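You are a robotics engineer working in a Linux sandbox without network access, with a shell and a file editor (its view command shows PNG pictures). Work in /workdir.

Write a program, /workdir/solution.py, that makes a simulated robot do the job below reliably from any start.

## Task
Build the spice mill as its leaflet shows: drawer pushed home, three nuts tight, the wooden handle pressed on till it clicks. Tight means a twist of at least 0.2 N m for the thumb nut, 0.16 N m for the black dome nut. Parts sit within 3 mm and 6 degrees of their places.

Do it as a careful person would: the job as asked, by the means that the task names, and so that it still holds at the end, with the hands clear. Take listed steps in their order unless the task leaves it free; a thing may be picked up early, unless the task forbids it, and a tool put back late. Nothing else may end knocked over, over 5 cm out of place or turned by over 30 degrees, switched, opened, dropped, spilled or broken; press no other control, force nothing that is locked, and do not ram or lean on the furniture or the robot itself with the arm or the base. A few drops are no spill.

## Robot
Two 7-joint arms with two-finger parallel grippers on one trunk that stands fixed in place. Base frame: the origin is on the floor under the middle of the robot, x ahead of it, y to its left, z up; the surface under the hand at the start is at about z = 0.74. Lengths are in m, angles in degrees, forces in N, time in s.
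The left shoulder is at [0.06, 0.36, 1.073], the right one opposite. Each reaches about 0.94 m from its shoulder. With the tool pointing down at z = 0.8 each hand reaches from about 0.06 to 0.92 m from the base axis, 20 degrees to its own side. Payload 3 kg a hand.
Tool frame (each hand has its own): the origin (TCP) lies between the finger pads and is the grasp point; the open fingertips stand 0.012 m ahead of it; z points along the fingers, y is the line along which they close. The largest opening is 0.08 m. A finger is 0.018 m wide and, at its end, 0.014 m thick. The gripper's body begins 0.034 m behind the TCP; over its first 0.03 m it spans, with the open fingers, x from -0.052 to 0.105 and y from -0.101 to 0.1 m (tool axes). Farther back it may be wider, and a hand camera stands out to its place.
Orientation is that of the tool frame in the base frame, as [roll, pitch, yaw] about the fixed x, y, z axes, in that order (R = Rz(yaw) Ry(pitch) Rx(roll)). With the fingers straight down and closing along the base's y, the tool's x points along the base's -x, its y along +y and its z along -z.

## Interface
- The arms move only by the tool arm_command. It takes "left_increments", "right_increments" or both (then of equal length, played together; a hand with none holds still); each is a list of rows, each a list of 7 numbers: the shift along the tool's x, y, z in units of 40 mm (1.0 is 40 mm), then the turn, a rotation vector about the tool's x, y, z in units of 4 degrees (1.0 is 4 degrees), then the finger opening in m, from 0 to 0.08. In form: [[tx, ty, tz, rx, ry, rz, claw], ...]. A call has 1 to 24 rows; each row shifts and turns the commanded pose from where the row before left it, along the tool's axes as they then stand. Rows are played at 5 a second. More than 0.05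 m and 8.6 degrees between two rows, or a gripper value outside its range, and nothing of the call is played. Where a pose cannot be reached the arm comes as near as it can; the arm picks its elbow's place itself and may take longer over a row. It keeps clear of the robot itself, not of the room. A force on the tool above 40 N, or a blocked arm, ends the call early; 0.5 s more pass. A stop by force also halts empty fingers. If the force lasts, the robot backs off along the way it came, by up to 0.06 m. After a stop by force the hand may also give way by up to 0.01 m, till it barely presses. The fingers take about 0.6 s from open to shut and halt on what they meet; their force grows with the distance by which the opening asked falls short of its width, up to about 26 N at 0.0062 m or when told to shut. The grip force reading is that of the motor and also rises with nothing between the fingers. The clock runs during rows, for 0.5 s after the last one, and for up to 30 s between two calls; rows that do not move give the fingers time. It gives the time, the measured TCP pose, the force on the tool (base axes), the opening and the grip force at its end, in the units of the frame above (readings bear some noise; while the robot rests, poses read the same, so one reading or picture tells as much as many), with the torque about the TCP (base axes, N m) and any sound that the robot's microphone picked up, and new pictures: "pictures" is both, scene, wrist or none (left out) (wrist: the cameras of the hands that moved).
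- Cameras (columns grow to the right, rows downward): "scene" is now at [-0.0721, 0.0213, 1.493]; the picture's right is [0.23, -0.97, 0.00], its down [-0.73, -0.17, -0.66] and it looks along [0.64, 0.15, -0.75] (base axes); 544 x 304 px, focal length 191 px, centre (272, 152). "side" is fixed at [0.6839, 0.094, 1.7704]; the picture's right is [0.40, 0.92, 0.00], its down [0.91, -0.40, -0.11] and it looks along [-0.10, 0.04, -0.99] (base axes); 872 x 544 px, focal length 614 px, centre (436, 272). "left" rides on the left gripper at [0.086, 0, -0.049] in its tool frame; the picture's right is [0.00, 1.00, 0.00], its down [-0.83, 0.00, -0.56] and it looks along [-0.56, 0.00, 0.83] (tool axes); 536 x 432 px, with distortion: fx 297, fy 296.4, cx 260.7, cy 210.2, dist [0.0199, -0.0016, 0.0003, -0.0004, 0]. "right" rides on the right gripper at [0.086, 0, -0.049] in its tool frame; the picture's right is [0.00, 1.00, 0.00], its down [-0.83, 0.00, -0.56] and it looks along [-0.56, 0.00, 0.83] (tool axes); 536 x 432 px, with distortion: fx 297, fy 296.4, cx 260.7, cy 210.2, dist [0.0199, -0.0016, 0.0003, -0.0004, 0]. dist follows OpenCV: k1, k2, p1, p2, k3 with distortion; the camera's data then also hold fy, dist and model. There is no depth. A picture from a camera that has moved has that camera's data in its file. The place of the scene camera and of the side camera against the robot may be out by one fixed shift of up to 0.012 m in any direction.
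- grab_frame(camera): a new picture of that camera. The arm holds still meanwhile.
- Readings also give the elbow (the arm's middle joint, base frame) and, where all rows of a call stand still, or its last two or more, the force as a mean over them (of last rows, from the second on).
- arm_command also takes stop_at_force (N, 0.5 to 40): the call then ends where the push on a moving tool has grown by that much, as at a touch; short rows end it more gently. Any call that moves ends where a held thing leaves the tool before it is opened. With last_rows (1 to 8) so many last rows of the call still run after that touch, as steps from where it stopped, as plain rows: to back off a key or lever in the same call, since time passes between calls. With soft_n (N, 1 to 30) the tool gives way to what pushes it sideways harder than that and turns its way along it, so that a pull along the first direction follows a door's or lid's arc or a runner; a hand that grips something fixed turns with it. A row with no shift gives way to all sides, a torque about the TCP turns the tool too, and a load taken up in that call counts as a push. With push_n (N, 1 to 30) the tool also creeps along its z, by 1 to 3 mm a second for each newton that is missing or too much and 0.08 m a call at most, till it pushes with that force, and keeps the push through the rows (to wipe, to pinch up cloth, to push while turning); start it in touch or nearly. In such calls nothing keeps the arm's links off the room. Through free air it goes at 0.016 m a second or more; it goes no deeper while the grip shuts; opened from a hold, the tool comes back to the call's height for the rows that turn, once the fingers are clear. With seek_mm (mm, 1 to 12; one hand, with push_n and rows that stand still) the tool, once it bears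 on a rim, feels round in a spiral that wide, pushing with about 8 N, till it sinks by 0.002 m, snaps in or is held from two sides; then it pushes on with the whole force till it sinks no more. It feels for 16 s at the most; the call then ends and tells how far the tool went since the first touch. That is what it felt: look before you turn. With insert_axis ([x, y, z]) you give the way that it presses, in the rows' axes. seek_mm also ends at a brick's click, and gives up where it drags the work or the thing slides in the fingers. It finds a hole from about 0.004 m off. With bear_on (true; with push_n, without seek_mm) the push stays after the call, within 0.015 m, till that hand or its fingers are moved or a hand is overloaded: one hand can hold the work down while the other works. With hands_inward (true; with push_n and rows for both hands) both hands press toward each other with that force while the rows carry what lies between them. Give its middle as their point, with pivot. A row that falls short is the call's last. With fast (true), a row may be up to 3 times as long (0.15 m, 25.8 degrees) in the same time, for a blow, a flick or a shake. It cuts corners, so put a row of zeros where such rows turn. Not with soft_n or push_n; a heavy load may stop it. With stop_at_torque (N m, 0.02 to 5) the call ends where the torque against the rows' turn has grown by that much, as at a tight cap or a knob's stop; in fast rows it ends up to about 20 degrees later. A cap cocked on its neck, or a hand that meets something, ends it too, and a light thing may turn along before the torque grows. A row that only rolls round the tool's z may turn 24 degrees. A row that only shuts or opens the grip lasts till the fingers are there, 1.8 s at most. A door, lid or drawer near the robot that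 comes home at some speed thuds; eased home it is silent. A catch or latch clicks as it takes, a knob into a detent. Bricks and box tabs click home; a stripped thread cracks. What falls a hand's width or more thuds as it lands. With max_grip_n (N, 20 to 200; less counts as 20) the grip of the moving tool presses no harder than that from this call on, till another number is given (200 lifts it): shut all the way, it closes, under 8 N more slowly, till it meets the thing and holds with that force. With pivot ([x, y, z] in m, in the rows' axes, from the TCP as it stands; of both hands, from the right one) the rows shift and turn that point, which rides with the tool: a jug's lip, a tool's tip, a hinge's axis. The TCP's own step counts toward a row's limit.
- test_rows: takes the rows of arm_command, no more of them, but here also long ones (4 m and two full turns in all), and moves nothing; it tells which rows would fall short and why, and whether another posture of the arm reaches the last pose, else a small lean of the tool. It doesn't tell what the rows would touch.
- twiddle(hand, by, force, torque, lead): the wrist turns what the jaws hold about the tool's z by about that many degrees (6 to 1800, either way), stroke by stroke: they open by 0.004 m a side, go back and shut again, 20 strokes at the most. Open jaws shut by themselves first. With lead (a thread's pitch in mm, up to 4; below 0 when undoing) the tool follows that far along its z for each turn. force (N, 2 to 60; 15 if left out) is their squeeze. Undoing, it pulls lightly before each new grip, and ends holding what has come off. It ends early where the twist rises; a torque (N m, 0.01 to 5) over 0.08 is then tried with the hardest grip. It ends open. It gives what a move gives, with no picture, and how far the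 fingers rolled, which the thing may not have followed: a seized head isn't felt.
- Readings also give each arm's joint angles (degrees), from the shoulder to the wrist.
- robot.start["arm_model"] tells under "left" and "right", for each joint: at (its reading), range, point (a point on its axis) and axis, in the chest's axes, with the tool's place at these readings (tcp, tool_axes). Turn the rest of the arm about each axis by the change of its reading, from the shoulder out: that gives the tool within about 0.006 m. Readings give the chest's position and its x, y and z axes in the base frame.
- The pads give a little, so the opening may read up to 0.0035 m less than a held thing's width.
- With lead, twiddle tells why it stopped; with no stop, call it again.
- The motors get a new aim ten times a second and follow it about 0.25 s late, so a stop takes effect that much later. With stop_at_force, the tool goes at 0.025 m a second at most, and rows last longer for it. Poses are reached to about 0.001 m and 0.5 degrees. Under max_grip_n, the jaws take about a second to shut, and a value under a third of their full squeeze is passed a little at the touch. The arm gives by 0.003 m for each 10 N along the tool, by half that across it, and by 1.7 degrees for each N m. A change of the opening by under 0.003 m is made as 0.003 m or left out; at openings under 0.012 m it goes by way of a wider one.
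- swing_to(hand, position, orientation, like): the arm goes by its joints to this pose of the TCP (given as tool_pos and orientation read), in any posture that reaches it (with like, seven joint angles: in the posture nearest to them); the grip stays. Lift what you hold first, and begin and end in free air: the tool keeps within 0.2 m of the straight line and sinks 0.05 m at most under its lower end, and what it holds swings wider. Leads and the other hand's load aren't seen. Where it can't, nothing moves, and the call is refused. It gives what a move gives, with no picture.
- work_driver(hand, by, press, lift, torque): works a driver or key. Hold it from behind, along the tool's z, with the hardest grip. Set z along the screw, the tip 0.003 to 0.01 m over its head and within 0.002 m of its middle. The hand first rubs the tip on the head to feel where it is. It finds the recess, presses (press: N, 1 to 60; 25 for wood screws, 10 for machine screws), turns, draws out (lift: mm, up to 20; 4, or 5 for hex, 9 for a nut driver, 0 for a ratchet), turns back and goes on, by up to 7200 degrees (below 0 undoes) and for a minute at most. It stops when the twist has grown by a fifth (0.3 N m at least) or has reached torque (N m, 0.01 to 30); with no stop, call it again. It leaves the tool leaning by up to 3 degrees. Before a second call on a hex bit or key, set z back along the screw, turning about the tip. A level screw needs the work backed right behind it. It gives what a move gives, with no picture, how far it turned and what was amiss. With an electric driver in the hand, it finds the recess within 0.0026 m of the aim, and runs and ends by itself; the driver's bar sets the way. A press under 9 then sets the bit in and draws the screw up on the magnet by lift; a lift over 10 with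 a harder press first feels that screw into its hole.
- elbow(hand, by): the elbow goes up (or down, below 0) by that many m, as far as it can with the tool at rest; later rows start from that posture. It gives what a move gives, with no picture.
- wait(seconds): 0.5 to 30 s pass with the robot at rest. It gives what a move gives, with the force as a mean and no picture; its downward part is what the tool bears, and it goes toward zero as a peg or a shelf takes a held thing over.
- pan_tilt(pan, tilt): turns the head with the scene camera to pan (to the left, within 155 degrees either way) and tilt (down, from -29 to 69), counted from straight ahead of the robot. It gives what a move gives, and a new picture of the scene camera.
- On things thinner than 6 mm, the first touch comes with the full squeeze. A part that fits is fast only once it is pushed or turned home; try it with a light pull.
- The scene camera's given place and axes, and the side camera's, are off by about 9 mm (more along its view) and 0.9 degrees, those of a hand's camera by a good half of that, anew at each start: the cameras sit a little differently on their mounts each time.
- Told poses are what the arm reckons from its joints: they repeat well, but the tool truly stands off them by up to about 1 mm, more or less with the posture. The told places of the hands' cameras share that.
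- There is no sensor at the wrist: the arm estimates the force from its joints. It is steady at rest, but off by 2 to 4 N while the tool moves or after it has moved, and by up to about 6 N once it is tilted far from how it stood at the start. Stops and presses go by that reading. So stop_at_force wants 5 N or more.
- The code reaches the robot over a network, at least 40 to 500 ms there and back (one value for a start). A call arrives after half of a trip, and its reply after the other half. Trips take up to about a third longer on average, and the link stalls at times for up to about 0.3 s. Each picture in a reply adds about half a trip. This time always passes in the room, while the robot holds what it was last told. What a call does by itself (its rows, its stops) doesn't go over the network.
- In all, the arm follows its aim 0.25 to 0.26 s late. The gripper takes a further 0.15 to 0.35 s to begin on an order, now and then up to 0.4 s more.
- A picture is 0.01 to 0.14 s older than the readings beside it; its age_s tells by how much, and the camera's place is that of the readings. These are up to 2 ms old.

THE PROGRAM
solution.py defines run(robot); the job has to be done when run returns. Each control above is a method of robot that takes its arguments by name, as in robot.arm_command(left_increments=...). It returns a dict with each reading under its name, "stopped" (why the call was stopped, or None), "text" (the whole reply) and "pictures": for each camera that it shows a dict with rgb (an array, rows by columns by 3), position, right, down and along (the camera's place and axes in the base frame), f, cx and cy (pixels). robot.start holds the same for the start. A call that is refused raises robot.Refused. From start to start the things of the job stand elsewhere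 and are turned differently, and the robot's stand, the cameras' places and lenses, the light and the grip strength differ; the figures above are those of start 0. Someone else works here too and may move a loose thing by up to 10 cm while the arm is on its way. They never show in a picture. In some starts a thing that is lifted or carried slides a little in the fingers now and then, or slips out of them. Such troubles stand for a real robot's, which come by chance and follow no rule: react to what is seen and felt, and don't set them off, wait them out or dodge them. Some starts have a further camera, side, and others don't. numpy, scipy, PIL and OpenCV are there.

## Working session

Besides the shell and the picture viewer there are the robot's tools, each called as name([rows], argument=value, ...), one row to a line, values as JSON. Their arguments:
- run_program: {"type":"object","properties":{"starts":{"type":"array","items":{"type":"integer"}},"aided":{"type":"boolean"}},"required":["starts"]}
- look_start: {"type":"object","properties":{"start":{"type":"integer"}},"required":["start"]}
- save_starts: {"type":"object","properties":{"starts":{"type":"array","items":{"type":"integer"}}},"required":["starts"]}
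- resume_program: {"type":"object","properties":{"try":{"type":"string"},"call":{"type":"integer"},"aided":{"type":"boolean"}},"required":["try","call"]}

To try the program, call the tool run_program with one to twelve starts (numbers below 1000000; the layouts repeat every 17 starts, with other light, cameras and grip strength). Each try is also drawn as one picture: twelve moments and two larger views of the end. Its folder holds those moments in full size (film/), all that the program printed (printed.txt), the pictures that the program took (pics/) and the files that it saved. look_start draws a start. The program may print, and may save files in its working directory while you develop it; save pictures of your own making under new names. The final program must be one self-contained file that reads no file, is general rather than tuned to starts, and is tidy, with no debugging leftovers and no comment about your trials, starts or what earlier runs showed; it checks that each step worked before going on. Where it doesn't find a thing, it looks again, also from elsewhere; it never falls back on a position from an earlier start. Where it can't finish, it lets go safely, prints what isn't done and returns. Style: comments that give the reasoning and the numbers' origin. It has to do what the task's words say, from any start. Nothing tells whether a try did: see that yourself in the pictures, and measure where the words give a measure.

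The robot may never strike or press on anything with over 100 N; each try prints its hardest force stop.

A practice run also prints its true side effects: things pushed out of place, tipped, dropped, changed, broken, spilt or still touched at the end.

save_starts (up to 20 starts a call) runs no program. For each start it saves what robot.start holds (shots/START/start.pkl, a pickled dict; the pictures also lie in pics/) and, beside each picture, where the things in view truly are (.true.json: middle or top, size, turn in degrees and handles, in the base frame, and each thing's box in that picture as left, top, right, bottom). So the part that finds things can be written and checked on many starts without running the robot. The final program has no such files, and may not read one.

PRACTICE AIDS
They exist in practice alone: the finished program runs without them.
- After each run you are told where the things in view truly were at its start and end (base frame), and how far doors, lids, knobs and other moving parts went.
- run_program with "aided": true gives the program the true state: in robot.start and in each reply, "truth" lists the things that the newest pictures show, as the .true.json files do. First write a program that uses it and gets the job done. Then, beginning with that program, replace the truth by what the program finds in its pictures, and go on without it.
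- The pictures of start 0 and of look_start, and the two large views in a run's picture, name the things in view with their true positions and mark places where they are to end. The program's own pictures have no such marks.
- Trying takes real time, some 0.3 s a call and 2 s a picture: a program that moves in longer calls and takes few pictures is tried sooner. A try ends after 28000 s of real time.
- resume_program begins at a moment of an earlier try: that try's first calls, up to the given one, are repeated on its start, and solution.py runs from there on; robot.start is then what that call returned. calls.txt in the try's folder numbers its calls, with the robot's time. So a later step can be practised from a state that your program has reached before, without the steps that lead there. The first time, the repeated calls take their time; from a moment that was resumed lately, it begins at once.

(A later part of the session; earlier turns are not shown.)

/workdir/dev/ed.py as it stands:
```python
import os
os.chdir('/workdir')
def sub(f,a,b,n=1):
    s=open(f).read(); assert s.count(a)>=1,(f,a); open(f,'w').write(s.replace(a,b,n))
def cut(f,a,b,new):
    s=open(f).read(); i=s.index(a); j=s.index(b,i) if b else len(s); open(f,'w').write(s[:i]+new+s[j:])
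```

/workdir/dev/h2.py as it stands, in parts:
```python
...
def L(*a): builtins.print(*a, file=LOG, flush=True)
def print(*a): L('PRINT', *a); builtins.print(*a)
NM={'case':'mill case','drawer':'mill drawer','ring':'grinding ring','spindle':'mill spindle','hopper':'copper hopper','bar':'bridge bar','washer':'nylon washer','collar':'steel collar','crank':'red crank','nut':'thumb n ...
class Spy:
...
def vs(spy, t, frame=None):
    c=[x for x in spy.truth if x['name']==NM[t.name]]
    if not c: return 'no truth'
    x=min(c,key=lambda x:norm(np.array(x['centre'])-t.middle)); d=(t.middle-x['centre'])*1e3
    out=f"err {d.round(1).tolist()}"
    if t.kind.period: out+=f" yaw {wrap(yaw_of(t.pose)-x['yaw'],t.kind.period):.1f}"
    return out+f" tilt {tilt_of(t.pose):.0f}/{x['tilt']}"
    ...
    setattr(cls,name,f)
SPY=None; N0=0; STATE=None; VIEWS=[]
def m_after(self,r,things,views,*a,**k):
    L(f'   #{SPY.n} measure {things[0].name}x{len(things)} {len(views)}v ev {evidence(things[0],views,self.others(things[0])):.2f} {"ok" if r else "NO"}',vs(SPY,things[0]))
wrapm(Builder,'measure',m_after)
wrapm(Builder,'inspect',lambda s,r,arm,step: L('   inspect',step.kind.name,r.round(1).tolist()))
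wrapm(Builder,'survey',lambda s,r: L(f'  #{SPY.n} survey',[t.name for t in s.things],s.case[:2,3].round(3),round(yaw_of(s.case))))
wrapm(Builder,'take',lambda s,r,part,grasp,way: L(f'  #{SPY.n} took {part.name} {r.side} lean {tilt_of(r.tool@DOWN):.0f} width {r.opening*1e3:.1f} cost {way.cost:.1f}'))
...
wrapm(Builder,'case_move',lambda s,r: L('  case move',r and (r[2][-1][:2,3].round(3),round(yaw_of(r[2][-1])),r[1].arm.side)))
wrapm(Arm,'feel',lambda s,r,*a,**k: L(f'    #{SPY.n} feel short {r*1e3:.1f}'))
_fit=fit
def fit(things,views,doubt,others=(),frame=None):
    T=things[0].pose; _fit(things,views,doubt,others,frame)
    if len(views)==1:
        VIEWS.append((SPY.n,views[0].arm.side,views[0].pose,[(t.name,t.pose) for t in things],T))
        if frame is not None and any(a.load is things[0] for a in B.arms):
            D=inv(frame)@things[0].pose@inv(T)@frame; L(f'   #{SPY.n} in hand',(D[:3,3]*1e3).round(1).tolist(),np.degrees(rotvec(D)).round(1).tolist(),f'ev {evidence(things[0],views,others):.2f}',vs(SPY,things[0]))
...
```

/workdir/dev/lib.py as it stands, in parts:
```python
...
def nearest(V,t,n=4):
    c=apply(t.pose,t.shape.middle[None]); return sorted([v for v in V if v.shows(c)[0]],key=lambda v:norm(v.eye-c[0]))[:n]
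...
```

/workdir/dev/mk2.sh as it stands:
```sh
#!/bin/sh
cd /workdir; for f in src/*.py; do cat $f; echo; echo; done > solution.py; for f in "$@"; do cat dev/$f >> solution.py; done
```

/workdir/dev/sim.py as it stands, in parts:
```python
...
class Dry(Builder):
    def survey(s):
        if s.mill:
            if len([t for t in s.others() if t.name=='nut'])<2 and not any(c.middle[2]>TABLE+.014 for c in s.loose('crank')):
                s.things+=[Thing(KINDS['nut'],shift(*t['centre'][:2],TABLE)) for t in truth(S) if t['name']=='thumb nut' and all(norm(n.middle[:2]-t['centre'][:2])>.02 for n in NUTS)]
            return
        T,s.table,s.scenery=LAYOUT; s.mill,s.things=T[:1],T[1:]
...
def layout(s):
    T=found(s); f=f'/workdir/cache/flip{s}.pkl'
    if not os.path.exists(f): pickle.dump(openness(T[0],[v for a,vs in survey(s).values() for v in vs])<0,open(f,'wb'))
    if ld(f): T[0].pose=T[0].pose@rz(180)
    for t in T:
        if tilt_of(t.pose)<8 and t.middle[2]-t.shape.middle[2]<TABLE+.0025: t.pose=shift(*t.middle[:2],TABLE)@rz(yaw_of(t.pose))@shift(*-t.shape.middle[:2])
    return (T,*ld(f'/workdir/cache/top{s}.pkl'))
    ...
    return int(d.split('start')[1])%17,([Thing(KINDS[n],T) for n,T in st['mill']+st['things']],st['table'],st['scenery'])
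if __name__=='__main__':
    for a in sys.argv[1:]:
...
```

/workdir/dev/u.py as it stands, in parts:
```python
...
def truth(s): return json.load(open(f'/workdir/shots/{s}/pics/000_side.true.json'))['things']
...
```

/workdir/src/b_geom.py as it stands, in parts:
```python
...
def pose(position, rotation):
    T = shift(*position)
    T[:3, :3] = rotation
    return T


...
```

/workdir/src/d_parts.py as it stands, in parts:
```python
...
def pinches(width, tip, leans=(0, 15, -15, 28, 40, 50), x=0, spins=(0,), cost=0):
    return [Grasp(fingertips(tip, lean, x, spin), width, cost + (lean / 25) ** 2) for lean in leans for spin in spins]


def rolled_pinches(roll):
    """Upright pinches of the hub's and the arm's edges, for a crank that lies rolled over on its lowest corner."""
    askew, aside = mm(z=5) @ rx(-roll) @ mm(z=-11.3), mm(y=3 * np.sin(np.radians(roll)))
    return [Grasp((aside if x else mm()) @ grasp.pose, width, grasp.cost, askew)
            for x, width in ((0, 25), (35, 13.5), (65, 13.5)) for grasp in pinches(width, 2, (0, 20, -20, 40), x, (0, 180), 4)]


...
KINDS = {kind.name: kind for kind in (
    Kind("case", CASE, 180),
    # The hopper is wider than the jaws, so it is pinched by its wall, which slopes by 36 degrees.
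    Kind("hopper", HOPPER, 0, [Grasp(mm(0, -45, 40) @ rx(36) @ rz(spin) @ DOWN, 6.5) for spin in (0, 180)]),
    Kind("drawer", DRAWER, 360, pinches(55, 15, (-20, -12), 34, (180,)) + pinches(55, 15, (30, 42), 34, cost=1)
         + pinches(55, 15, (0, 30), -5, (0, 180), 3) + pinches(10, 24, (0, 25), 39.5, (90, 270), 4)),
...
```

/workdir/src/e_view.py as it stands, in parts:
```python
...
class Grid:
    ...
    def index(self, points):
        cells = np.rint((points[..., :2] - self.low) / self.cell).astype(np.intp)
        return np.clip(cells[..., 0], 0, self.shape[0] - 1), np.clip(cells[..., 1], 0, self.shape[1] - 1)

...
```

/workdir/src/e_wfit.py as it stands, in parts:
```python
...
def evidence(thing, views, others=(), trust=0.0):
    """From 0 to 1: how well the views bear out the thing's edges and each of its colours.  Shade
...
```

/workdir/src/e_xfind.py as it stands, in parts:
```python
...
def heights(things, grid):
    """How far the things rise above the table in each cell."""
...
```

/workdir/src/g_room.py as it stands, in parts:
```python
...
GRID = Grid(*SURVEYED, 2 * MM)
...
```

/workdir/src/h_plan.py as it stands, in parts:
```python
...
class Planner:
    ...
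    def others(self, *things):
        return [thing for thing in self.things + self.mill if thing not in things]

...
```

```bash
cd /workdir/dev && cat > /tmp/q.py <<'E'
import sys; sys.argv=['x']
exec(open('sim.py').read().split("if __name__")[0])
T,table,top=layout(3)
c=[t for t in T if t.name=='crank'][0]
print(c.pose.round(3), Rotation.from_matrix(c.pose[:3,:3]).as_euler('xyz',degrees=True))
print([ (t['name'],t['centre'],t['yaw'],t['tilt']) for t in truth(3) if t['name'] in('red crank','mill parts rest')])
h=np.maximum(top,heights(T,GRID)); i0,j0=GRID.index(np.array([.62,-.25,0])); i1,j1=GRID.index(np.array([.98,.15,0]))
im=cv2.applyColorMap(np.uint8(np.clip(h[i0:i1,j0:j1]/.12,0,1)**.6*255),cv2.COLORMAP_TURBO)[::-1,::-1]
im=cv2.resize(im,None,fx=3,fy=3,interpolation=0)
V=[v for a,vs in survey(3).values() for v in vs]; v=nearest(V,c,2)
ims=[cv2.resize(np.clip(x.rgb*1.3,0,255).astype(np.uint8)[...,::-1],(670,540)) for x in v]
cv2.imwrite('/workdir/pics/q.png',np.hstack([im[:540]]+ims))
E
python /tmp/q.py
```

```text
Traceback (most recent call last):
  File "/tmp/q.py", line 2, in <module>
    exec(open('sim.py').read().split("if __name__")[0])
    ~~~~^^^^^^^^^^^^^^^^^^^^^^^^^^^^^^^^^^^^^^^^^^^^^^^
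  File "<string>", line 3, in <module>
  File "<string>", line 2, in <module>
ModuleNotFoundError: No module named 'u'
```

View /workdir/pics/q.png

```text
The path /workdir/pics/q.png does not exist. Please provide a valid path.
```

```bash
cd /workdir/dev && cp /tmp/q.py q.py && python q.py
```

```text
[[-0.849  0.448  0.281  0.812]
 [-0.528 -0.679 -0.511 -0.06 ]
 [-0.038 -0.582  0.812  0.748]
 [ 0.     0.     0.     1.   ]] [ -35.61177192    2.19054567 -148.1338861 ]
[('red crank', [0.782, -0.085, 0.755], -148.0, 39), ('mill parts rest', [0.717, -0.027, 0.747], -87.0, 0)]
```

View /workdir/pics/q.png

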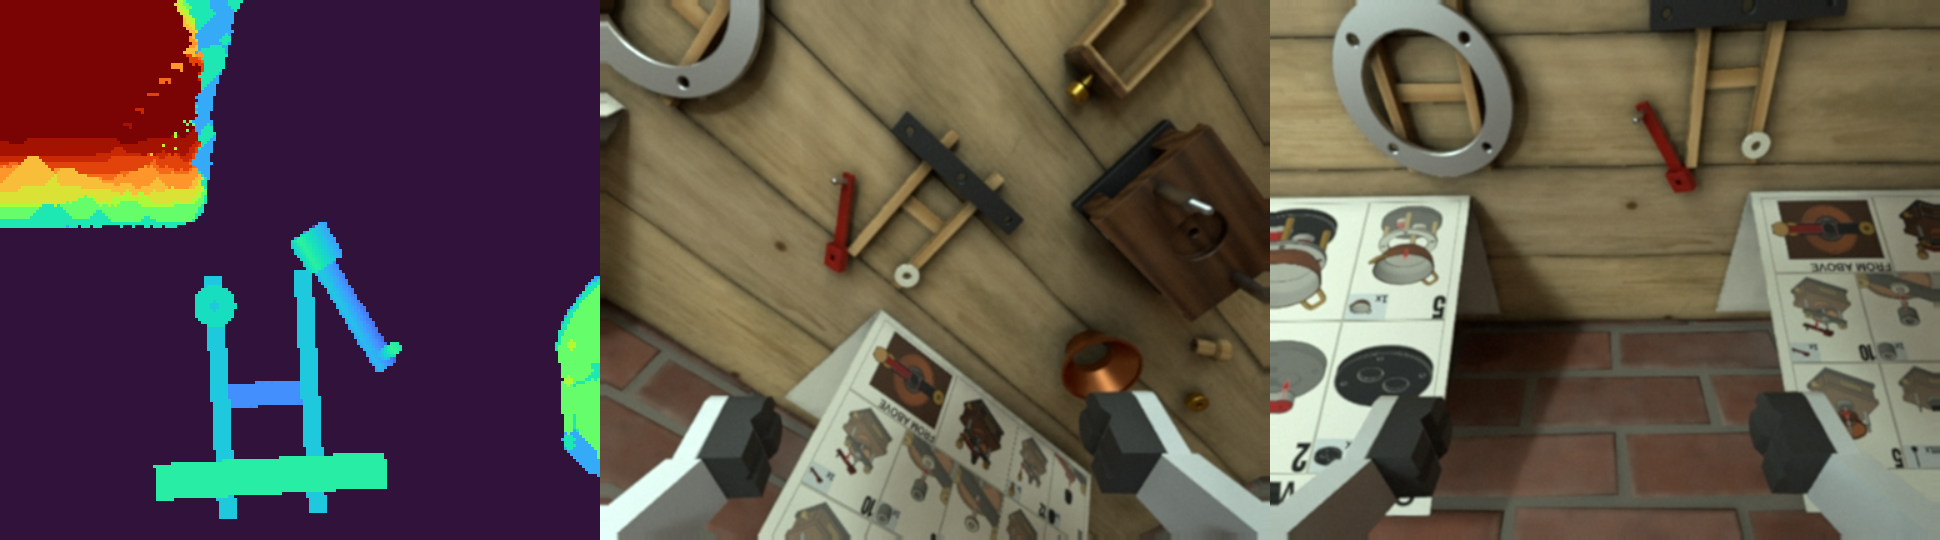

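```bash
cd /workdir && cat > /tmp/e.py <<'E'
exec(open('/workdir/dev/ed.py').read())
sub('src/d_parts.py','''            for x, width in ((0, 25), (35, 13.5), (65, 13.5)) for grasp in pinches(width, 2, (0, 20, -20, 40), x, (0, 180), 4)]''',
'''            for (x, width), tip in product(((0, 25), (35, 13.5), (65, 13.5)), (2, 4.2))
            for grasp in pinches(width, tip, (0, 20, -20, 40), x, (0, 180), 3.5 + tip / 4)]''')
sub('dev/h2.py',"""    L(f'   #{SPY.n} measure {things[0].name}x{len(things)} {len(views)}v ev {evidence(things[0],views,self.others(things[0])):.2f} {"ok" if r else "NO"}',vs(SPY,things[0]))""",
"""    if len(views)>1 and r and things[0].name!='case': return
    e=[evidence(things[0],views,self.others(things[0]),t) for t in(1,0)]
    L(f'   #{SPY.n} measure {things[0].name}x{len(things)} {len(views)}v edge {e[0]:.2f} col {e[1]/(e[0]+1e-9):.2f} {"ok" if r else "NO"}',vs(SPY,things[0]))""")
sub('dev/h2.py',"[(t.name,t.pose) for t in things],T))","[(t.name,t.pose) for t in things],T,dict(opening=views[0].arm.opening,others=[(t.name,t.pose) for t in others])))")
sub('dev/h2.py',"""L(f'    #{SPY.n} feel short {r*1e3:.1f}'))""","""r>.0005 and L(f'    #{SPY.n} feel short {r*1e3:.1f}'))""")
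sub('dev/h2.py',"""L(f'  #{SPY.n} survey',[t.name for t in s.things],""","""L(f'  #{SPY.n} survey missing',[k.name for k in KINDS.values() if sum(t.kind is k for t in s.others())<k.count],""")
sub('dev/h2.py',"SPY=None; N0=0;","ATTEMPTS=2; SPY=None; N0=0;")
E
python /tmp/e.py && cd dev && python sim.py 3; cd ..; dev/mk2.sh h2.py
```

```text
3 OK 77s h0.26 ASIDE drawer [0.32 0.07]; ASIDE crank [0.42 0.03]; az30
```

run_program(starts=[4], aided=true)

```text
start 4: the program ran to its end; ended at 1438 s after 459 calls; force stops 0; side effects: none; picture: runs/029_start4/film.png
truly, at the start (base frame, m): mill case middle [0.484, 0.02, 0.802], turned -120.0 degrees; mill drawer middle [0.44, -0.174, 0.758], turned -59.0 degrees; grinding ring middle [0.623, 0.046, 0.751], turned -143.0 degrees; mill spindle middle [0.445, 0.212, 0.792], turned -26.0 degrees; copper hopper middle [0.569, 0.223, 0.76], turned -116.0 degrees; bridge bar middle [0.616, -0.161, 0.758], turned -81.0 degrees; nylon washer middle [0.725, -0.115, 0.756], turned -81.0 degrees; steel collar middle [0.724, 0.455, 0.748], turned -14.0 degrees; red crank middle [0.784, -0.188, 0.751], turned -120.0 degrees; thumb nut middle [0.642, 0.329, 0.747], turned -89.0 degrees; thumb nut middle [0.75, 0.015, 0.747], turned -37.0 degrees; black dome nut middle [0.67, 0.402, 0.751], turned -59.0 degrees; wooden crank handle middle [0.702, 0.098, 0.753], turned 118.0 degrees; spindle holder middle [0.505, 0.35, 0.749], turned -90.0 degrees; brass post middle [0.5, -0.319, 0.787], turned -90.0 degrees; mill parts rest middle [0.67, -0.153, 0.747], turned -81.0 degrees
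truly, at the end (base frame, m): mill case middle [0.482, 0.02, 0.802], turned -120.0 degrees; mill drawer middle [0.467, -0.006, 0.77], turned -120.0 degrees; grinding ring middle [0.482, 0.02, 0.807], turned -97.0 degrees; mill spindle middle [0.482, 0.02, 0.843], turned -171.0 degrees; copper hopper middle [0.482, 0.02, 0.824], turned -130.0 degrees; bridge bar middle [0.482, 0.021, 0.849], turned 61.0 degrees; nylon washer middle [0.482, 0.021, 0.855], turned -53.0 degrees; steel collar middle [0.482, 0.021, 0.865], turned -105.0 degrees; red crank middle [0.462, -0.012, 0.884], turned -121.0 degrees; thumb nut middle [0.451, -0.034, 0.86], turned -153.0 degrees; thumb nut middle [0.513, 0.075, 0.86], turned -44.0 degrees; black dome nut middle [0.482, 0.021, 0.895], turned 144.0 degrees; wooden crank handle middle [0.44, -0.05, 0.895], turned 2.0 degrees; brass post middle [0.5, -0.363, 0.787], turned -90.0 degrees; brass post middle [0.5, -0.319, 0.787], turned -90.0 degrees; brass post middle [0.5, -0.407, 0.787], turned -90.0 degrees
Attempt 1 failed: the drawer is not where it was.
Attempt 1 failed: the fingers did not close on the handle.
Attempt 2 failed: the right arm fell short of its aim: None.
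Not done: handle 459 calls, t=1438, real 1934
```

```bash
cd /workdir && cat runs/029_start4/log.txt | cut -c1-170
```

```text
== #0 t=0 case
  #46 survey missing [] [0.483 0.021] -119
  case move None
== #46 t=70 drawer
   #49 measure drawerx1 1v edge 0.04 col 0.10 NO err [67.5, -56.5, -0.2] yaw -1.1 tilt 0/0
PRINT Attempt 1 failed: the drawer is not where it was.
   #97 measure drawerx1 5v edge 0.10 col 0.10 NO err [67.5, -56.5, -0.2] yaw -1.1 tilt 0/0
   #97 measure casex1 5v edge 0.52 col 0.56 ok err [-0.9, 0.3, 0.5] yaw 0.8 tilt 0/0
  #97 survey missing [] [0.483 0.02 ] -119
   #100 measure drawerx1 1v edge 0.61 col 0.62 ok err [-0.6, -0.4, -0.2] yaw 0.5 tilt 0/0
    #102 feel short 1.9
  #104 took drawer right lean 20 width 55.9 cost 1.6
   #106 measure casex1 1v edge 0.64 col 0.64 ok err [0.1, 0.3, 0.5] yaw 0.5 tilt 0/0
   #106 in hand [0.9, -0.4, -1.0] [-0.2, 0.3, -0.2] ev 0.49 err [0.2, -0.6, -0.7] yaw 0.1 tilt 0/0
    #108 arm_command right [0.4175, -0.099, 0.7808] [-2.6, 1.4, -0.8] stopped in row 24 (right hand): the force on the tool changed by as much as was asked; the commanded
    #108 feel short 27.4
   #114 measure casex2 1v edge 0.56 col 0.66 ok err [0.3, 0.5, 0.5] yaw 0.3 tilt 0/0
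   #114 measure drawerx1 1v edge 0.59 col 0.55 ok err [-0.1, -0.1, 0.0] yaw -0.0 tilt 0/0
   inspect drawer [47.2, 0.2, 0.3]
   #117 measure casex2 1v edge 0.55 col 0.51 ok err [0.6, 0.9, 0.5] yaw 0.3 tilt 0/0
   #117 measure drawerx1 1v edge 0.64 col 0.65 ok err [0.0, 0.1, 0.1] yaw 0.1 tilt 0/0
   inspect drawer [47.6, 0.1, 0.4]
    #119 feel short 2.8
   #122 measure casex2 1v edge 0.66 col 0.76 ok err [0.5, 0.9, 0.5] yaw 0.4 tilt 0/0
   #122 measure drawerx1 1v edge 0.61 col 0.56 ok err [0.1, -0.2, 0.2] yaw 0.3 tilt 0/0
   inspect drawer [0.7, 0.0, 0.5]
== #122 t=246 ring
   #126 measure ringx1 1v edge 0.61 col 0.57 ok err [0.4, -2.0, 0.0] tilt 0/0
    #128 feel short 1.5
  #130 took ring right lean 0 width 44.9 cost 0.4
   #134 measure casex2 1v edge 0.60 col 0.33 ok err [-0.5, -1.5, 0.5] yaw 0.3 tilt 0/0
   #134 in hand [-1.7, -0.2, 0.3] [0.1, -0.2, 0.0] ev 0.25 err [-0.6, -1.7, -1.9] tilt 0/0
   #139 measure casex3 1v edge 0.62 col 0.39 ok err [-0.6, -2.0, 0.5] yaw 0.2 tilt 0/0
   #139 measure ringx1 1v edge 0.75 col 0.27 ok err [-0.6, -1.3, -1.7] tilt 0/0
   inspect ring [0.3, 0.2, -1.7]
== #139 t=280 spindle
   #142 measure spindlex1 1v edge 0.56 col 0.38 ok err [-1.1, -1.6, 0.5] tilt 0/0
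  #146 took spindle right lean 0 width 7.9 cost 0.4
   #149 measure casex3 1v edge 0.60 col 0.59 ok err [-1.2, -1.8, 0.5] yaw 0.0 tilt 0/0
   #149 in hand [0.1, -0.1, -0.6] [0.1, -0.7, 0.0] ev 0.33 err [-1.6, -1.1, 1.0] tilt 1/0
    #151 arm_command right [0.4823, 0.0189, 0.8653] [-0.3, -0.2, 1.5] stopped in row 19 (right hand): the force on the tool changed by as much as was asked; the commanded
    #151 feel short 1.7
   #154 measure casex4 1v edge 0.63 col 0.56 ok err [-0.9, -1.5, 0.5] yaw 0.2 tilt 0/0
   #154 measure spindlex1 1v edge 0.51 col 0.44 ok err [-0.8, -1.5, 1.1] tilt 0/0
   inspect spindle [-0.3, -0.1, 0.6]
== #154 t=311 hopper
   #158 measure hopperx1 1v edge 0.69 col 0.69 ok err [-0.9, 1.5, 0.0] tilt 0/0
  #162 took hopper left lean 36 width 5.3 cost 0.3
   #165 measure casex4 1v edge 0.66 col 0.20 ok err [-0.6, 1.4, 0.5] yaw 0.6 tilt 0/0
   #165 in hand [-0.5, 0.2, -0.2] [-0.6, 1.4, -0.1] ev 0.48 err [0.2, 1.9, -0.2] tilt 1/1
    #168 arm_command left [0.5251, 0.035, 0.8575] [0.0, -0.2, -3.8] stopped in row 21 (left hand): the force on the tool changed by as much as was asked; the commanded po
    #168 feel short 15.2
    #171 arm_command left [0.526, 0.0335, 0.8441] [1.5, 0.6, -2.8] stopped in row 11 (left hand): the force on the tool changed by as much as was asked; the commanded pos
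    #171 feel short 1.8
   #174 measure casex5 1v edge 0.51 col 0.19 ok err [-0.5, 1.2, 0.5] yaw 0.5 tilt 0/0
   #174 measure hopperx1 1v edge 0.67 col 0.62 ok err [-0.5, 1.3, -0.4] tilt 0/0
   inspect hopper [-0.0, -0.1, -0.4]
== #174 t=361 bar
   #178 measure barx1 1v edge 0.86 col 0.93 ok err [-0.3, -1.0, 0.0] yaw -0.5 tilt 0/0
  #182 took bar right lean 15 width 21.6 cost 0.3
   #186 measure casex5 1v edge 0.89 col 0.63 ok err [-0.3, -0.8, 0.5] yaw 0.4 tilt 0/0
   #186 in hand [-0.5, -0.2, 0.2] [0.1, -0.4, -0.3] ev 0.63 err [-0.3, -1.4, -0.6] yaw -0.4 tilt 0/0
   #192 measure casex6 1v edge 0.70 col 0.53 ok err [0.1, -1.0, 0.5] yaw 0.5 tilt 0/0
   #192 measure barx1 1v edge 0.78 col 0.94 ok err [0.0, -0.7, -1.1] yaw -0.5 tilt 0/0
   inspect bar [-0.2, -0.3, -1.1]
== #192 t=403 nut
   #196 measure nutx1 1v edge 0.70 col 0.80 ok err [-2.7, 1.1, 0.5] tilt 0/0
  #200 took nut left lean 0 width 26.1 cost 0.2
   #203 measure casex6 1v edge 0.36 col 0.42 ok err [-0.6, 1.4, 0.5] yaw 1.1 tilt 0/0
   #203 in hand [0.7, -0.1, 0.6] [-0.0, -0.5, -0.0] ev 0.40 err [-1.1, 1.7, -0.9] tilt 0/0
    #205 arm_command left [0.4526, -0.0357, 0.8815] [0.7, 0.5, -1.0] stopped in row 7 (left hand): the force on the tool changed by as much as was asked; the commanded po
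    #205 feel short 7.3
    #208 arm_command left [0.4526, -0.0362, 0.8813] [1.2, -0.1, 0.3] stopped in row 5 (left hand): the force on the tool changed by as much as was asked; the commanded po
    #208 feel short 7.2
    #211 arm_command left [0.4529, -0.0346, 0.8807] [0.6, 0.4, -0.9] stopped in row 5 (left hand): the force on the tool changed by as much as was asked; the commanded po
    #211 feel short 6.7
    #214 arm_command left [0.4542, -0.0372, 0.8815] [-1.3, -0.3, -1.2] stopped in row 5 (left hand): the force on the tool changed by as much as was asked; the commanded 
    #214 feel short 7.4
    #217 arm_command left [0.4541, -0.0345, 0.8812] [-1.2, -0.2, -0.4] stopped in row 4 (left hand): the force on the tool changed by as much as was asked; the commanded 
    #217 feel short 7.0
    #220 arm_command left [0.4531, -0.0333, 0.8796] [1.2, 1.0, -1.2] stopped in row 4 (left hand): the force on the tool changed by as much as was asked; the commanded po
    #220 feel short 5.4
    #223 arm_command left [0.4522, -0.0332, 0.8755] [-0.6, 1.2, -0.8] stopped in row 6 (left hand): the force on the tool changed by as much as was asked; the commanded p
    #223 feel short 1.4
   #226 measure casex7 1v edge 0.46 col 0.44 ok err [-0.8, 1.1, 0.5] yaw 0.5 tilt 0/0
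   #226 measure nutx1 1v edge 0.72 col 0.79 ok err [-0.8, 0.8, -1.5] tilt 0/0
   inspect nut [-0.7, 0.2, 4.0]
   #228 measure casex7 1v edge 0.48 col 0.42 ok err [-1.0, 0.9, 0.5] yaw 0.6 tilt 0/0
   #228 measure nutx1 1v edge 0.71 col 0.78 ok err [-0.7, 0.7, -1.9] tilt 0/0
   inspect nut [-0.8, 0.3, 3.6]
    #231 twiddle left [0.4525, -0.034, 0.871] [0.1, 1.0, -1.9] None heard None [1080.0, 7]
    #232 twiddle left [0.452, -0.0341, 0.8684] [0.8, -0.8, -1.5] None heard None [960.0, 6]
    #233 twiddle left [0.4518, -0.0341, 0.8683] [-0.6, -1.3, -0.8] the twist at the wrist rose to the torque asked for heard None [134.0, 3]
   #236 measure casex7 1v edge 0.65 col 0.30 ok err [0.0, 0.8, 0.5] yaw 0.4 tilt 0/0
   #236 measure nutx1 1v edge 0.71 col 0.82 ok err [0.3, 1.0, -1.7] tilt 0/0
   inspect nut [-0.7, -0.5, -2.2]
== #236 t=636 nut
   #238 measure nutx1 1v edge 0.63 col 0.78 ok err [-2.9, 1.0, 0.5] tilt 0/0
  #242 took nut left lean 15 width 26.0 cost 0.6
   #245 measure casex7 1v edge 0.62 col 0.32 ok err [-1.1, -0.1, 0.5] yaw 0.2 tilt 0/0
   #245 in hand [0.5, -0.1, 0.5] [0.0, -1.0, -0.0] ev 0.30 err [-3.3, 0.4, -0.2] tilt 1/0
    #247 arm_command left [0.5149, 0.0752, 0.8833] [0.2, 0.9, 1.9] stopped in row 6 (left hand): the force on the tool changed by as much as was asked; the commanded pose
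    #247 feel short 7.2
    #250 arm_command left [0.514, 0.0756, 0.8826] [0.3, -0.1, 0.1] stopped in row 4 (left hand): the force on the tool changed by as much as was asked; the commanded pose
    #250 feel short 6.4
    #253 arm_command left [0.5128, 0.075, 0.8777] [0.4, 1.0, 0.6] stopped in row 6 (left hand): the force on the tool changed by as much as was asked; the commanded pose 
    #253 feel short 1.8
   #256 measure casex8 1v edge 0.67 col 0.36 ok err [-1.2, 0.0, 0.5] yaw 0.2 tilt 0/0
   #256 measure nutx1 1v edge 0.62 col 0.78 ok err [-0.2, 1.1, -1.5] tilt 0/0
   inspect nut [0.4, 0.3, 4.0]
   #258 measure casex8 1v edge 0.72 col 0.46 ok err [-1.1, -0.3, 0.5] yaw 0.2 tilt 0/0
   #258 measure nutx1 1v edge 0.70 col 0.70 ok err [-0.1, 0.8, -1.7] tilt 0/0
   inspect nut [0.3, 0.4, 3.8]
    #261 twiddle left [0.5138, 0.0755, 0.8713] [-0.7, -0.2, -1.4] None heard None [1080.0, 7]
    #262 twiddle left [0.5135, 0.0759, 0.8689] [0.6, 1.9, -0.9] None heard None [1010.0, 7]
    #263 twiddle left [0.5136, 0.0763, 0.8686] [-1.6, -0.2, -0.8] the twist at the wrist rose to the torque asked for heard None [86.0, 3]
   #266 measure casex8 1v edge 0.52 col 0.17 ok err [-0.1, 1.6, 0.5] yaw 0.6 tilt 0/0
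   #266 measure nutx1 1v edge 0.76 col 0.36 ok err [0.1, 1.7, 0.1] tilt 0/0
   inspect nut [0.6, 0.1, -0.4]
== #266 t=845 washer
   #270 measure washerx1 1v edge 0.77 col 0.87 ok err [-0.0, -1.1, 0.0] tilt 0/0
  #274 took washer right lean 0 width 24.4 cost 0.3
   #277 measure casex8 1v edge 0.74 col 0.69 ok err [0.9, -0.2, 0.5] yaw 0.2 tilt 0/0
   #277 in hand [-0.6, -0.0, -0.6] [0.0, 1.2, 0.0] ev 0.39 err [0.7, -0.9, 0.3] tilt 1/0
    #280 feel short 2.2
   #283 measure casex9 1v edge 0.70 col 0.65 ok err [0.5, 0.2, 0.5] yaw 0.3 tilt 0/0
   #283 measure washerx1 1v edge 0.66 col 0.78 ok err [0.5, -0.3, -0.8] tilt 0/0
   inspect washer [0.5, 0.2, -0.8]
== #283 t=882 collar
   #287 measure collarx1 1v edge 0.74 col 0.70 ok err [-1.2, -0.8, -0.5] tilt 0/0
  #291 took collar left lean 15 width 24.1 cost 0.8
   #295 measure casex9 1v edge 0.37 col 0.28 ok err [-0.6, 1.3, 0.5] yaw 0.8 tilt 0/0
   #295 in hand [-0.9, -0.0, -1.3] [0.0, 0.9, -0.0] ev 0.17 err [-0.7, 0.7, -0.1] tilt 1/0
    #297 feel short 2.2
   #300 measure casex10 1v edge 0.36 col 0.28 ok err [-0.6, 1.6, 0.5] yaw 0.5 tilt 0/0
   #300 measure collarx1 1v edge 0.61 col 0.80 ok err [-1.8, 1.4, -1.0] tilt 0/0
   inspect collar [0.2, -0.0, -0.5]
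== #300 t=922 crank
   #304 measure crankx1 1v edge 0.86 col 0.88 ok err [-0.4, -0.9, 0.0] yaw 0.2 tilt 0/0
  #308 took crank right lean 0 width 23.6 cost 0.8
   #311 measure casex10 1v edge 0.61 col 0.48 ok err [0.3, -0.1, 0.5] yaw 0.5 tilt 0/0
   #311 in hand [0.0, 0.1, 0.2] [-0.4, 0.3, 0.1] ev 0.71 err [-0.3, -1.4, -1.0] yaw 0.5 tilt 0/0
   #316 measure casex11 1v edge 0.70 col 0.42 ok err [-0.2, -0.2, 0.5] yaw 0.6 tilt 0/0
   #316 measure crankx1 1v edge 0.86 col 0.90 ok err [-0.2, -0.9, -0.5] yaw 0.4 tilt 2/7
   inspect crank [0.3, -0.3, -2.2]
   #317 measure casex11 1v edge 0.70 col 0.40 ok err [-0.2, -0.2, 0.5] yaw 0.5 tilt 0/0
   #317 measure crankx1 1v edge 0.88 col 0.88 ok err [-0.3, -0.9, -1.2] yaw 0.3 tilt 2/7
== #317 t=961 dome
   #320 measure domex1 1v edge 0.77 col 0.88 ok err [-1.6, 1.0, 0.0] tilt 0/0
  #324 took dome left lean 0 width 25.0 cost 0.2
   #327 measure casex11 1v edge 0.47 col 0.33 ok err [-0.2, 1.6, 0.5] yaw 0.8 tilt 0/0
   #327 in hand [-0.5, -0.1, -0.6] [0.0, -0.5, 0.0] ev 0.49 err [-0.1, 0.9, -0.3] tilt 1/0
    #329 arm_command left [0.482, 0.022, 0.9038] [-0.4, -0.6, 1.4] stopped in row 8 (left hand): the force on the tool changed by as much as was asked; the commanded pose
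    #329 feel short 2.0
   #332 measure casex12 1v edge 0.58 col 0.47 ok err [-0.3, 1.9, 0.5] yaw 0.7 tilt 0/0
   #332 measure domex1 1v edge 0.80 col 0.71 ok err [-0.2, 1.1, -0.4] tilt 0/0
   inspect dome [-0.2, 0.0, 5.6]
   #333 measure casex12 1v edge 0.57 col 0.45 ok err [-0.3, 1.8, 0.5] yaw 0.7 tilt 0/0
   #333 measure crankx1 1v edge 0.67 col 0.74 ok err [0.7, -0.0, -3.1] yaw -0.1 tilt 6/7
   #341 measure casex12 1v edge 0.63 col 0.35 ok err [-0.5, 1.8, 0.5] yaw 0.6 tilt 0/0
   #341 measure domex1 1v edge 0.80 col 0.72 ok err [-0.5, 1.2, -0.1] tilt 0/0
   inspect dome [-0.4, -0.2, 5.9]
    #344 twiddle left [0.4815, 0.0211, 0.902] [0.9, 3.3, -0.4] None heard None [1080.0, 7]
    #345 twiddle left [0.4821, 0.0213, 0.8989] [0.4, 0.5, -0.6] None heard None [930.0, 6]
    #346 twiddle left [0.4831, 0.0213, 0.8982] [-0.1, 1.9, -2.1] the twist at the wrist rose to the torque asked for heard None [230.0, 4]
   #349 measure casex12 1v edge 0.53 col 0.27 ok err [0.1, 1.2, 0.5] yaw -0.0 tilt 0/0
   #349 measure domex1 1v edge 0.67 col 0.70 ok err [0.3, 1.6, 0.1] tilt 0/0
   inspect dome [-0.4, -0.0, 0.1]
   #355 measure casex12 1v edge 0.63 col 0.38 ok err [-0.4, 1.7, 0.5] yaw 0.6 tilt 0/0
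   #355 measure crankx1 1v edge 0.66 col 0.73 ok err [-0.0, 0.6, -2.1] yaw -0.2 tilt 0/0
   #362 measure casex12 1v edge 0.54 col 0.23 ok err [-0.3, 1.5, 0.5] yaw 0.3 tilt 0/0
   #362 measure crankx1 1v edge 0.78 col 0.19 ok err [-0.9, 0.6, -1.8] yaw 0.3 tilt 0/0
== #362 t=1225 handle
   #365 measure handlex1 1v edge 0.82 col 0.78 ok err [-0.8, 0.3, -0.3] tilt 78/78
PRINT Attempt 1 failed: the fingers did not close on the handle.
   #418 measure casex12 5v edge 0.59 col 0.36 ok err [-0.4, 1.0, 0.5] yaw 0.4 tilt 0/0
  #418 survey missing [] [0.482 0.021] -120
   #422 measure handlex1 1v edge 0.79 col 0.79 ok err [-1.0, 1.1, -0.3] tilt 78/78
  #426 took handle left lean 0 width 37.5 cost 1.1
    #429 feel short 1.6
   #432 measure handlex1 1v edge 0.84 col 0.57 ok err [0.2, 2.0, -0.3] tilt 78/78
  #432 set down
   #436 measure handlex1 1v edge 0.79 col 0.73 ok err [-0.3, 1.2, -0.3] tilt 78/78
  #440 took handle left lean 40 width 26.4 cost 2.3
   #444 measure casex12 1v edge 0.53 col 0.27 ok err [1.7, 1.5, 0.5] yaw -0.9 tilt 0/0
   #444 in hand [-0.1, -0.0, -0.1] [-0.0, -0.0, 0.0] ev 0.20 err [1.1, 0.9, -0.6] tilt 0/1
   #449 measure casex13 1v edge 0.48 col 0.26 ok err [1.2, 1.6, 0.5] yaw 0.1 tilt 0/0
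   #449 measure handlex1 1v edge 0.84 col 0.50 ok err [1.9, 0.5, -0.2] tilt 1/1
   inspect handle [-0.2, -0.1, 1.7]
   #453 measure casex13 1v edge 0.60 col 0.66 ok err [0.2, -0.7, 0.5] yaw -0.2 tilt 0/0
   #453 measure crankx1 1v edge 0.59 col 0.60 ok err [-0.2, -0.5, 2.8] yaw -0.5 tilt 2/1
    #456 arm_command right [0.4387, -0.0538, 0.9211] [-6.7, -4.3, 24.8] None heard snap []
PRINT Attempt 2 failed: the right arm fell short of its aim: None.
PRINT Not done: handle 459 calls, t=1438, real 1934
```

View /workdir/runs/029_start4/film.png

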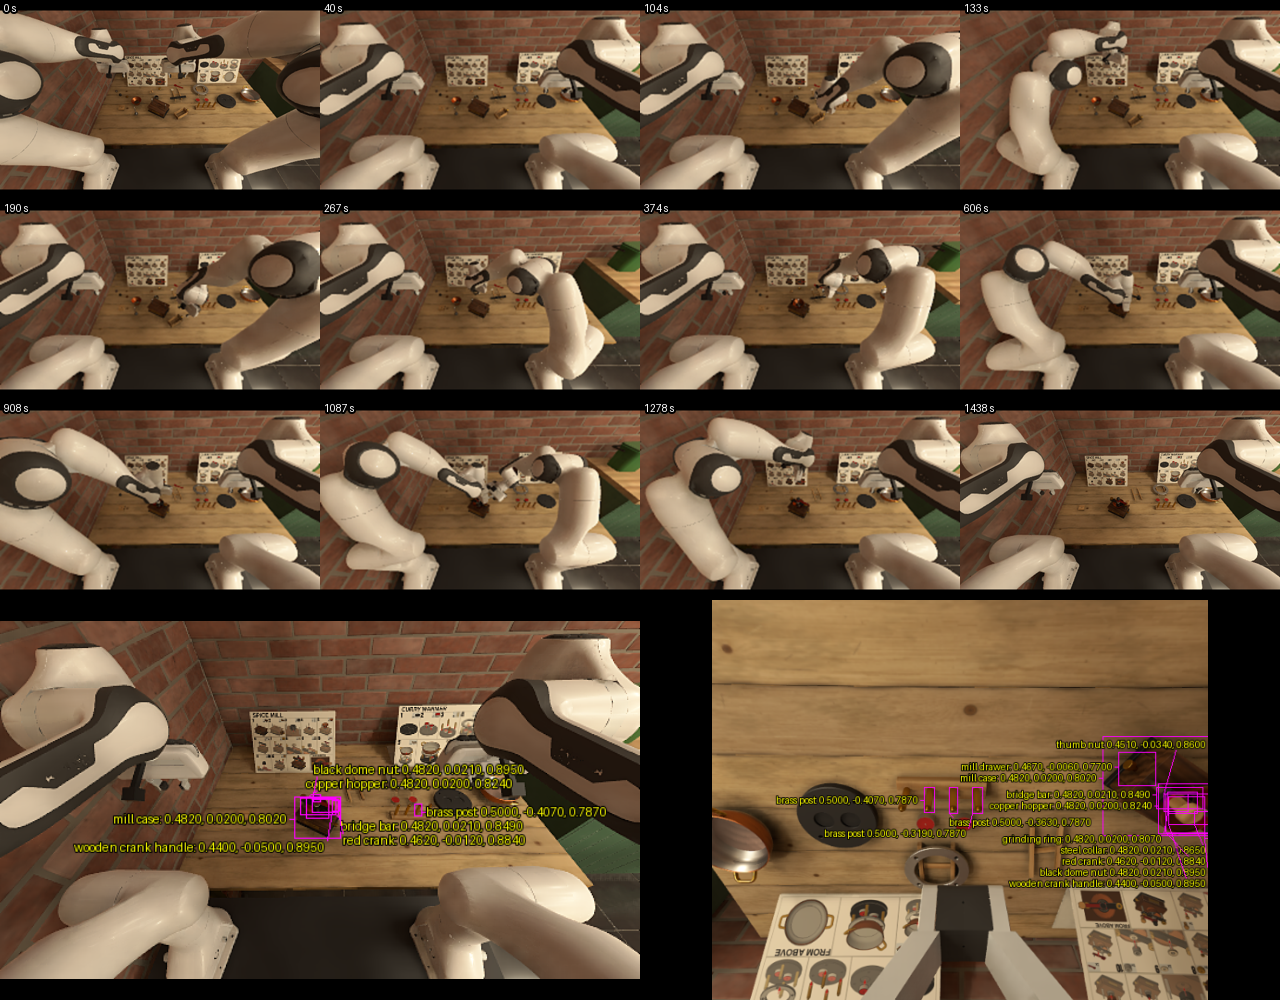

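```bash
cd /workdir
grep -il spindle runs/01[2-8]*/printed.txt; grep -ih "spindle\|crank" runs/01[2-8]*/printed.txt | cut -c1-200 | head -40; cd dev; python w1.py 029 196 203 226 236 238 245 | cut -c1-60
```

```text
runs/012_start4/printed.txt
runs/013_start4/printed.txt
runs/014_start4/printed.txt
runs/016_start4/printed.txt
CRANK
   TRUE red crank [0.784, -0.189, 0.96] -120.0 1 in case [ 42.2 365.  220. ]
   TRUE red crank [0.47, -0.004, 0.913] -119.0 1 in case [ 38.9   0.5 173. ]
   TRUE mill spindle [0.489, 0.03, 0.843] -16.0 1 in case [  0.   0. 103.]
   TRUE red crank [0.469, -0.004, 0.892] -120.0 0 in case [ 39.4  -0.3 152. ]
   TRUE mill spindle [0.489, 0.029, 0.843] -17.0 1 in case [  0.9   0.5 103. ]
   TRUE red crank [0.473, -0.006, 0.889] -114.0 0 in case [ 39.2   4.1 149. ]
   TRUE mill spindle [0.489, 0.03, 0.843] -18.0 1 in case [  0.   0. 103.]
   TRUE red crank [0.477, -0.007, 0.884] -108.0 0 in case [ 38.    8.1 144. ]
   TRUE mill spindle [0.489, 0.03, 0.843] -18.0 1 in case [  0.   0. 103.]
   TRUE red crank [0.481, -0.008, 0.884] -102.0 0 in case [ 36.9  12.1 144. ]
   TRUE mill spindle [0.489, 0.029, 0.843] -19.0 1 in case [  0.9   0.5 103. ]
   TRUE red crank [0.471, -0.005, 0.884] -117.0 0 in case [ 39.3   1.9 144. ]
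   TRUE mill spindle [0.489, 0.029, 0.843] -34.0 1 in case [  0.9   0.5 103. ]
   TRUE red crank [0.463, 0.001, 0.884] -132.0 0 in case [ 38.1  -8.  144. ]
   TRUE mill spindle [0.489, 0.03, 0.843] -33.0 1 in case [  0.   0. 103.]
   TRUE red crank [0.469, -0.004, 0.884] -120.0 0 in case [ 39.4  -0.3 144. ]
   TRUE mill spindle [0.49, 0.03, 0.843] -33.0 0 in case [ -0.5   0.9 103. ]
   TRUE red crank [0.47, -0.004, 0.882] -121.0 5 in case [ 38.9   0.5 142. ]
   TRUE mill spindle [0.49, 0.03, 0.843] 166.0 0 in case [ -0.5   0.9 103. ]
   TRUE red crank [0.499, 0.068, 0.881] 76.0 7 in case [-37.9 -10.3 141. ]
   TRUE mill spindle [0.49, 0.03, 0.843] -15.0 0 in case [ -0.5   0.9 103. ]
   TRUE red crank [0.48, -0.008, 0.882] -104.0 5 in case [ 37.4  11.2 142. ]
   TRUE mill spindle [0.489, 0.03, 0.843] 92.0 0 in case [  0.   0. 103.]
   TRUE red crank [0.529, 0.031, 0.881] 2.0 7 in case [-20.9  34.1 141. ]
   TRUE mill spindle [0.49, 0.03, 0.843] -41.0 0 in case [ -0.5   0.9 103. ]
   TRUE red crank [0.469, -0.003, 0.884] -122.0 1 in case [ 38.6  -0.8 144. ]
   TRUE mill spindle [0.489, 0.03, 0.843] -41.0 0 in case [  0.   0. 103.]
   TRUE red crank [0.469, -0.003, 0.884] -122.0 0 in case [ 38.6  -0.8 144. ]
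   TRUE mill spindle [0.489, 0.03, 0.843] -42.0 0 in case [  0.   0. 103.]
   TRUE red crank [0.469, -0.003, 0.884] -123.0 0 in case [ 38.6  -0.8 144. ]
   TRUE mill spindle [0.49, 0.03, 0.843] -40.0 0 in case [ -0.5   0.9 103. ]
   TRUE red crank [0.469, -0.003, 0.883] -123.0 1 in case [ 38.6  -0.8 143. ]
   TRUE red crank [0.469, -0.003, 0.884] -122.0 0 in case [ 38.6  -0.8 144. ]
   TRUE red crank [0.469, -0.003, 0.883] -122.0 1 in case [ 38.6  -0.8 143. ]
   TRUE red crank [0.469, -0.003, 0.884] -122.0 0 in case [ 38.6  -0.8 144. ]
   TRUE red crank [0.469, -0.003, 0.884] -123.0 0 in case [ 38.6  -0.8 144. ]
   TRUE mill spindle [0.489, 0.03, 0.843] -31.0 0 in case [  0.   0. 103.]
   TRUE red crank [0.469, -0.004, 0.883] -122.0 1 in case [ 39.4  -0.3 143. ]
   TRUE mill spindle [0.489, 0.03, 0.843] -31.0 0 in case [  0.   0. 103.]
196 nut edge 0.70 | brass n53 like 0.82 med [-0.839999973773
203 case edge 0.36 | walnut n149 like 0.37 med [-1.259999990
203 nut edge 0.51 | brass n52 like 0.80 med [-0.860000014305
226 case edge 0.46 | walnut n167 like 0.38 med [-1.259999990
226 nut edge 0.72 | brass n53 like 0.82 med [-0.899999976158
236 case edge 0.65 | walnut n112 like 0.34 med [-0.910000026
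236 nut edge 0.71 | brass n49 like 0.85 med [-0.720000028610
238 nut edge 0.63 | brass n58 like 0.81 med [-0.600000023841
245 case edge 0.62 | walnut n59 like 0.40 med [-1.3300000429
245 nut edge 0.40 | brass n17 like 0.80 med [-0.620000004768
```

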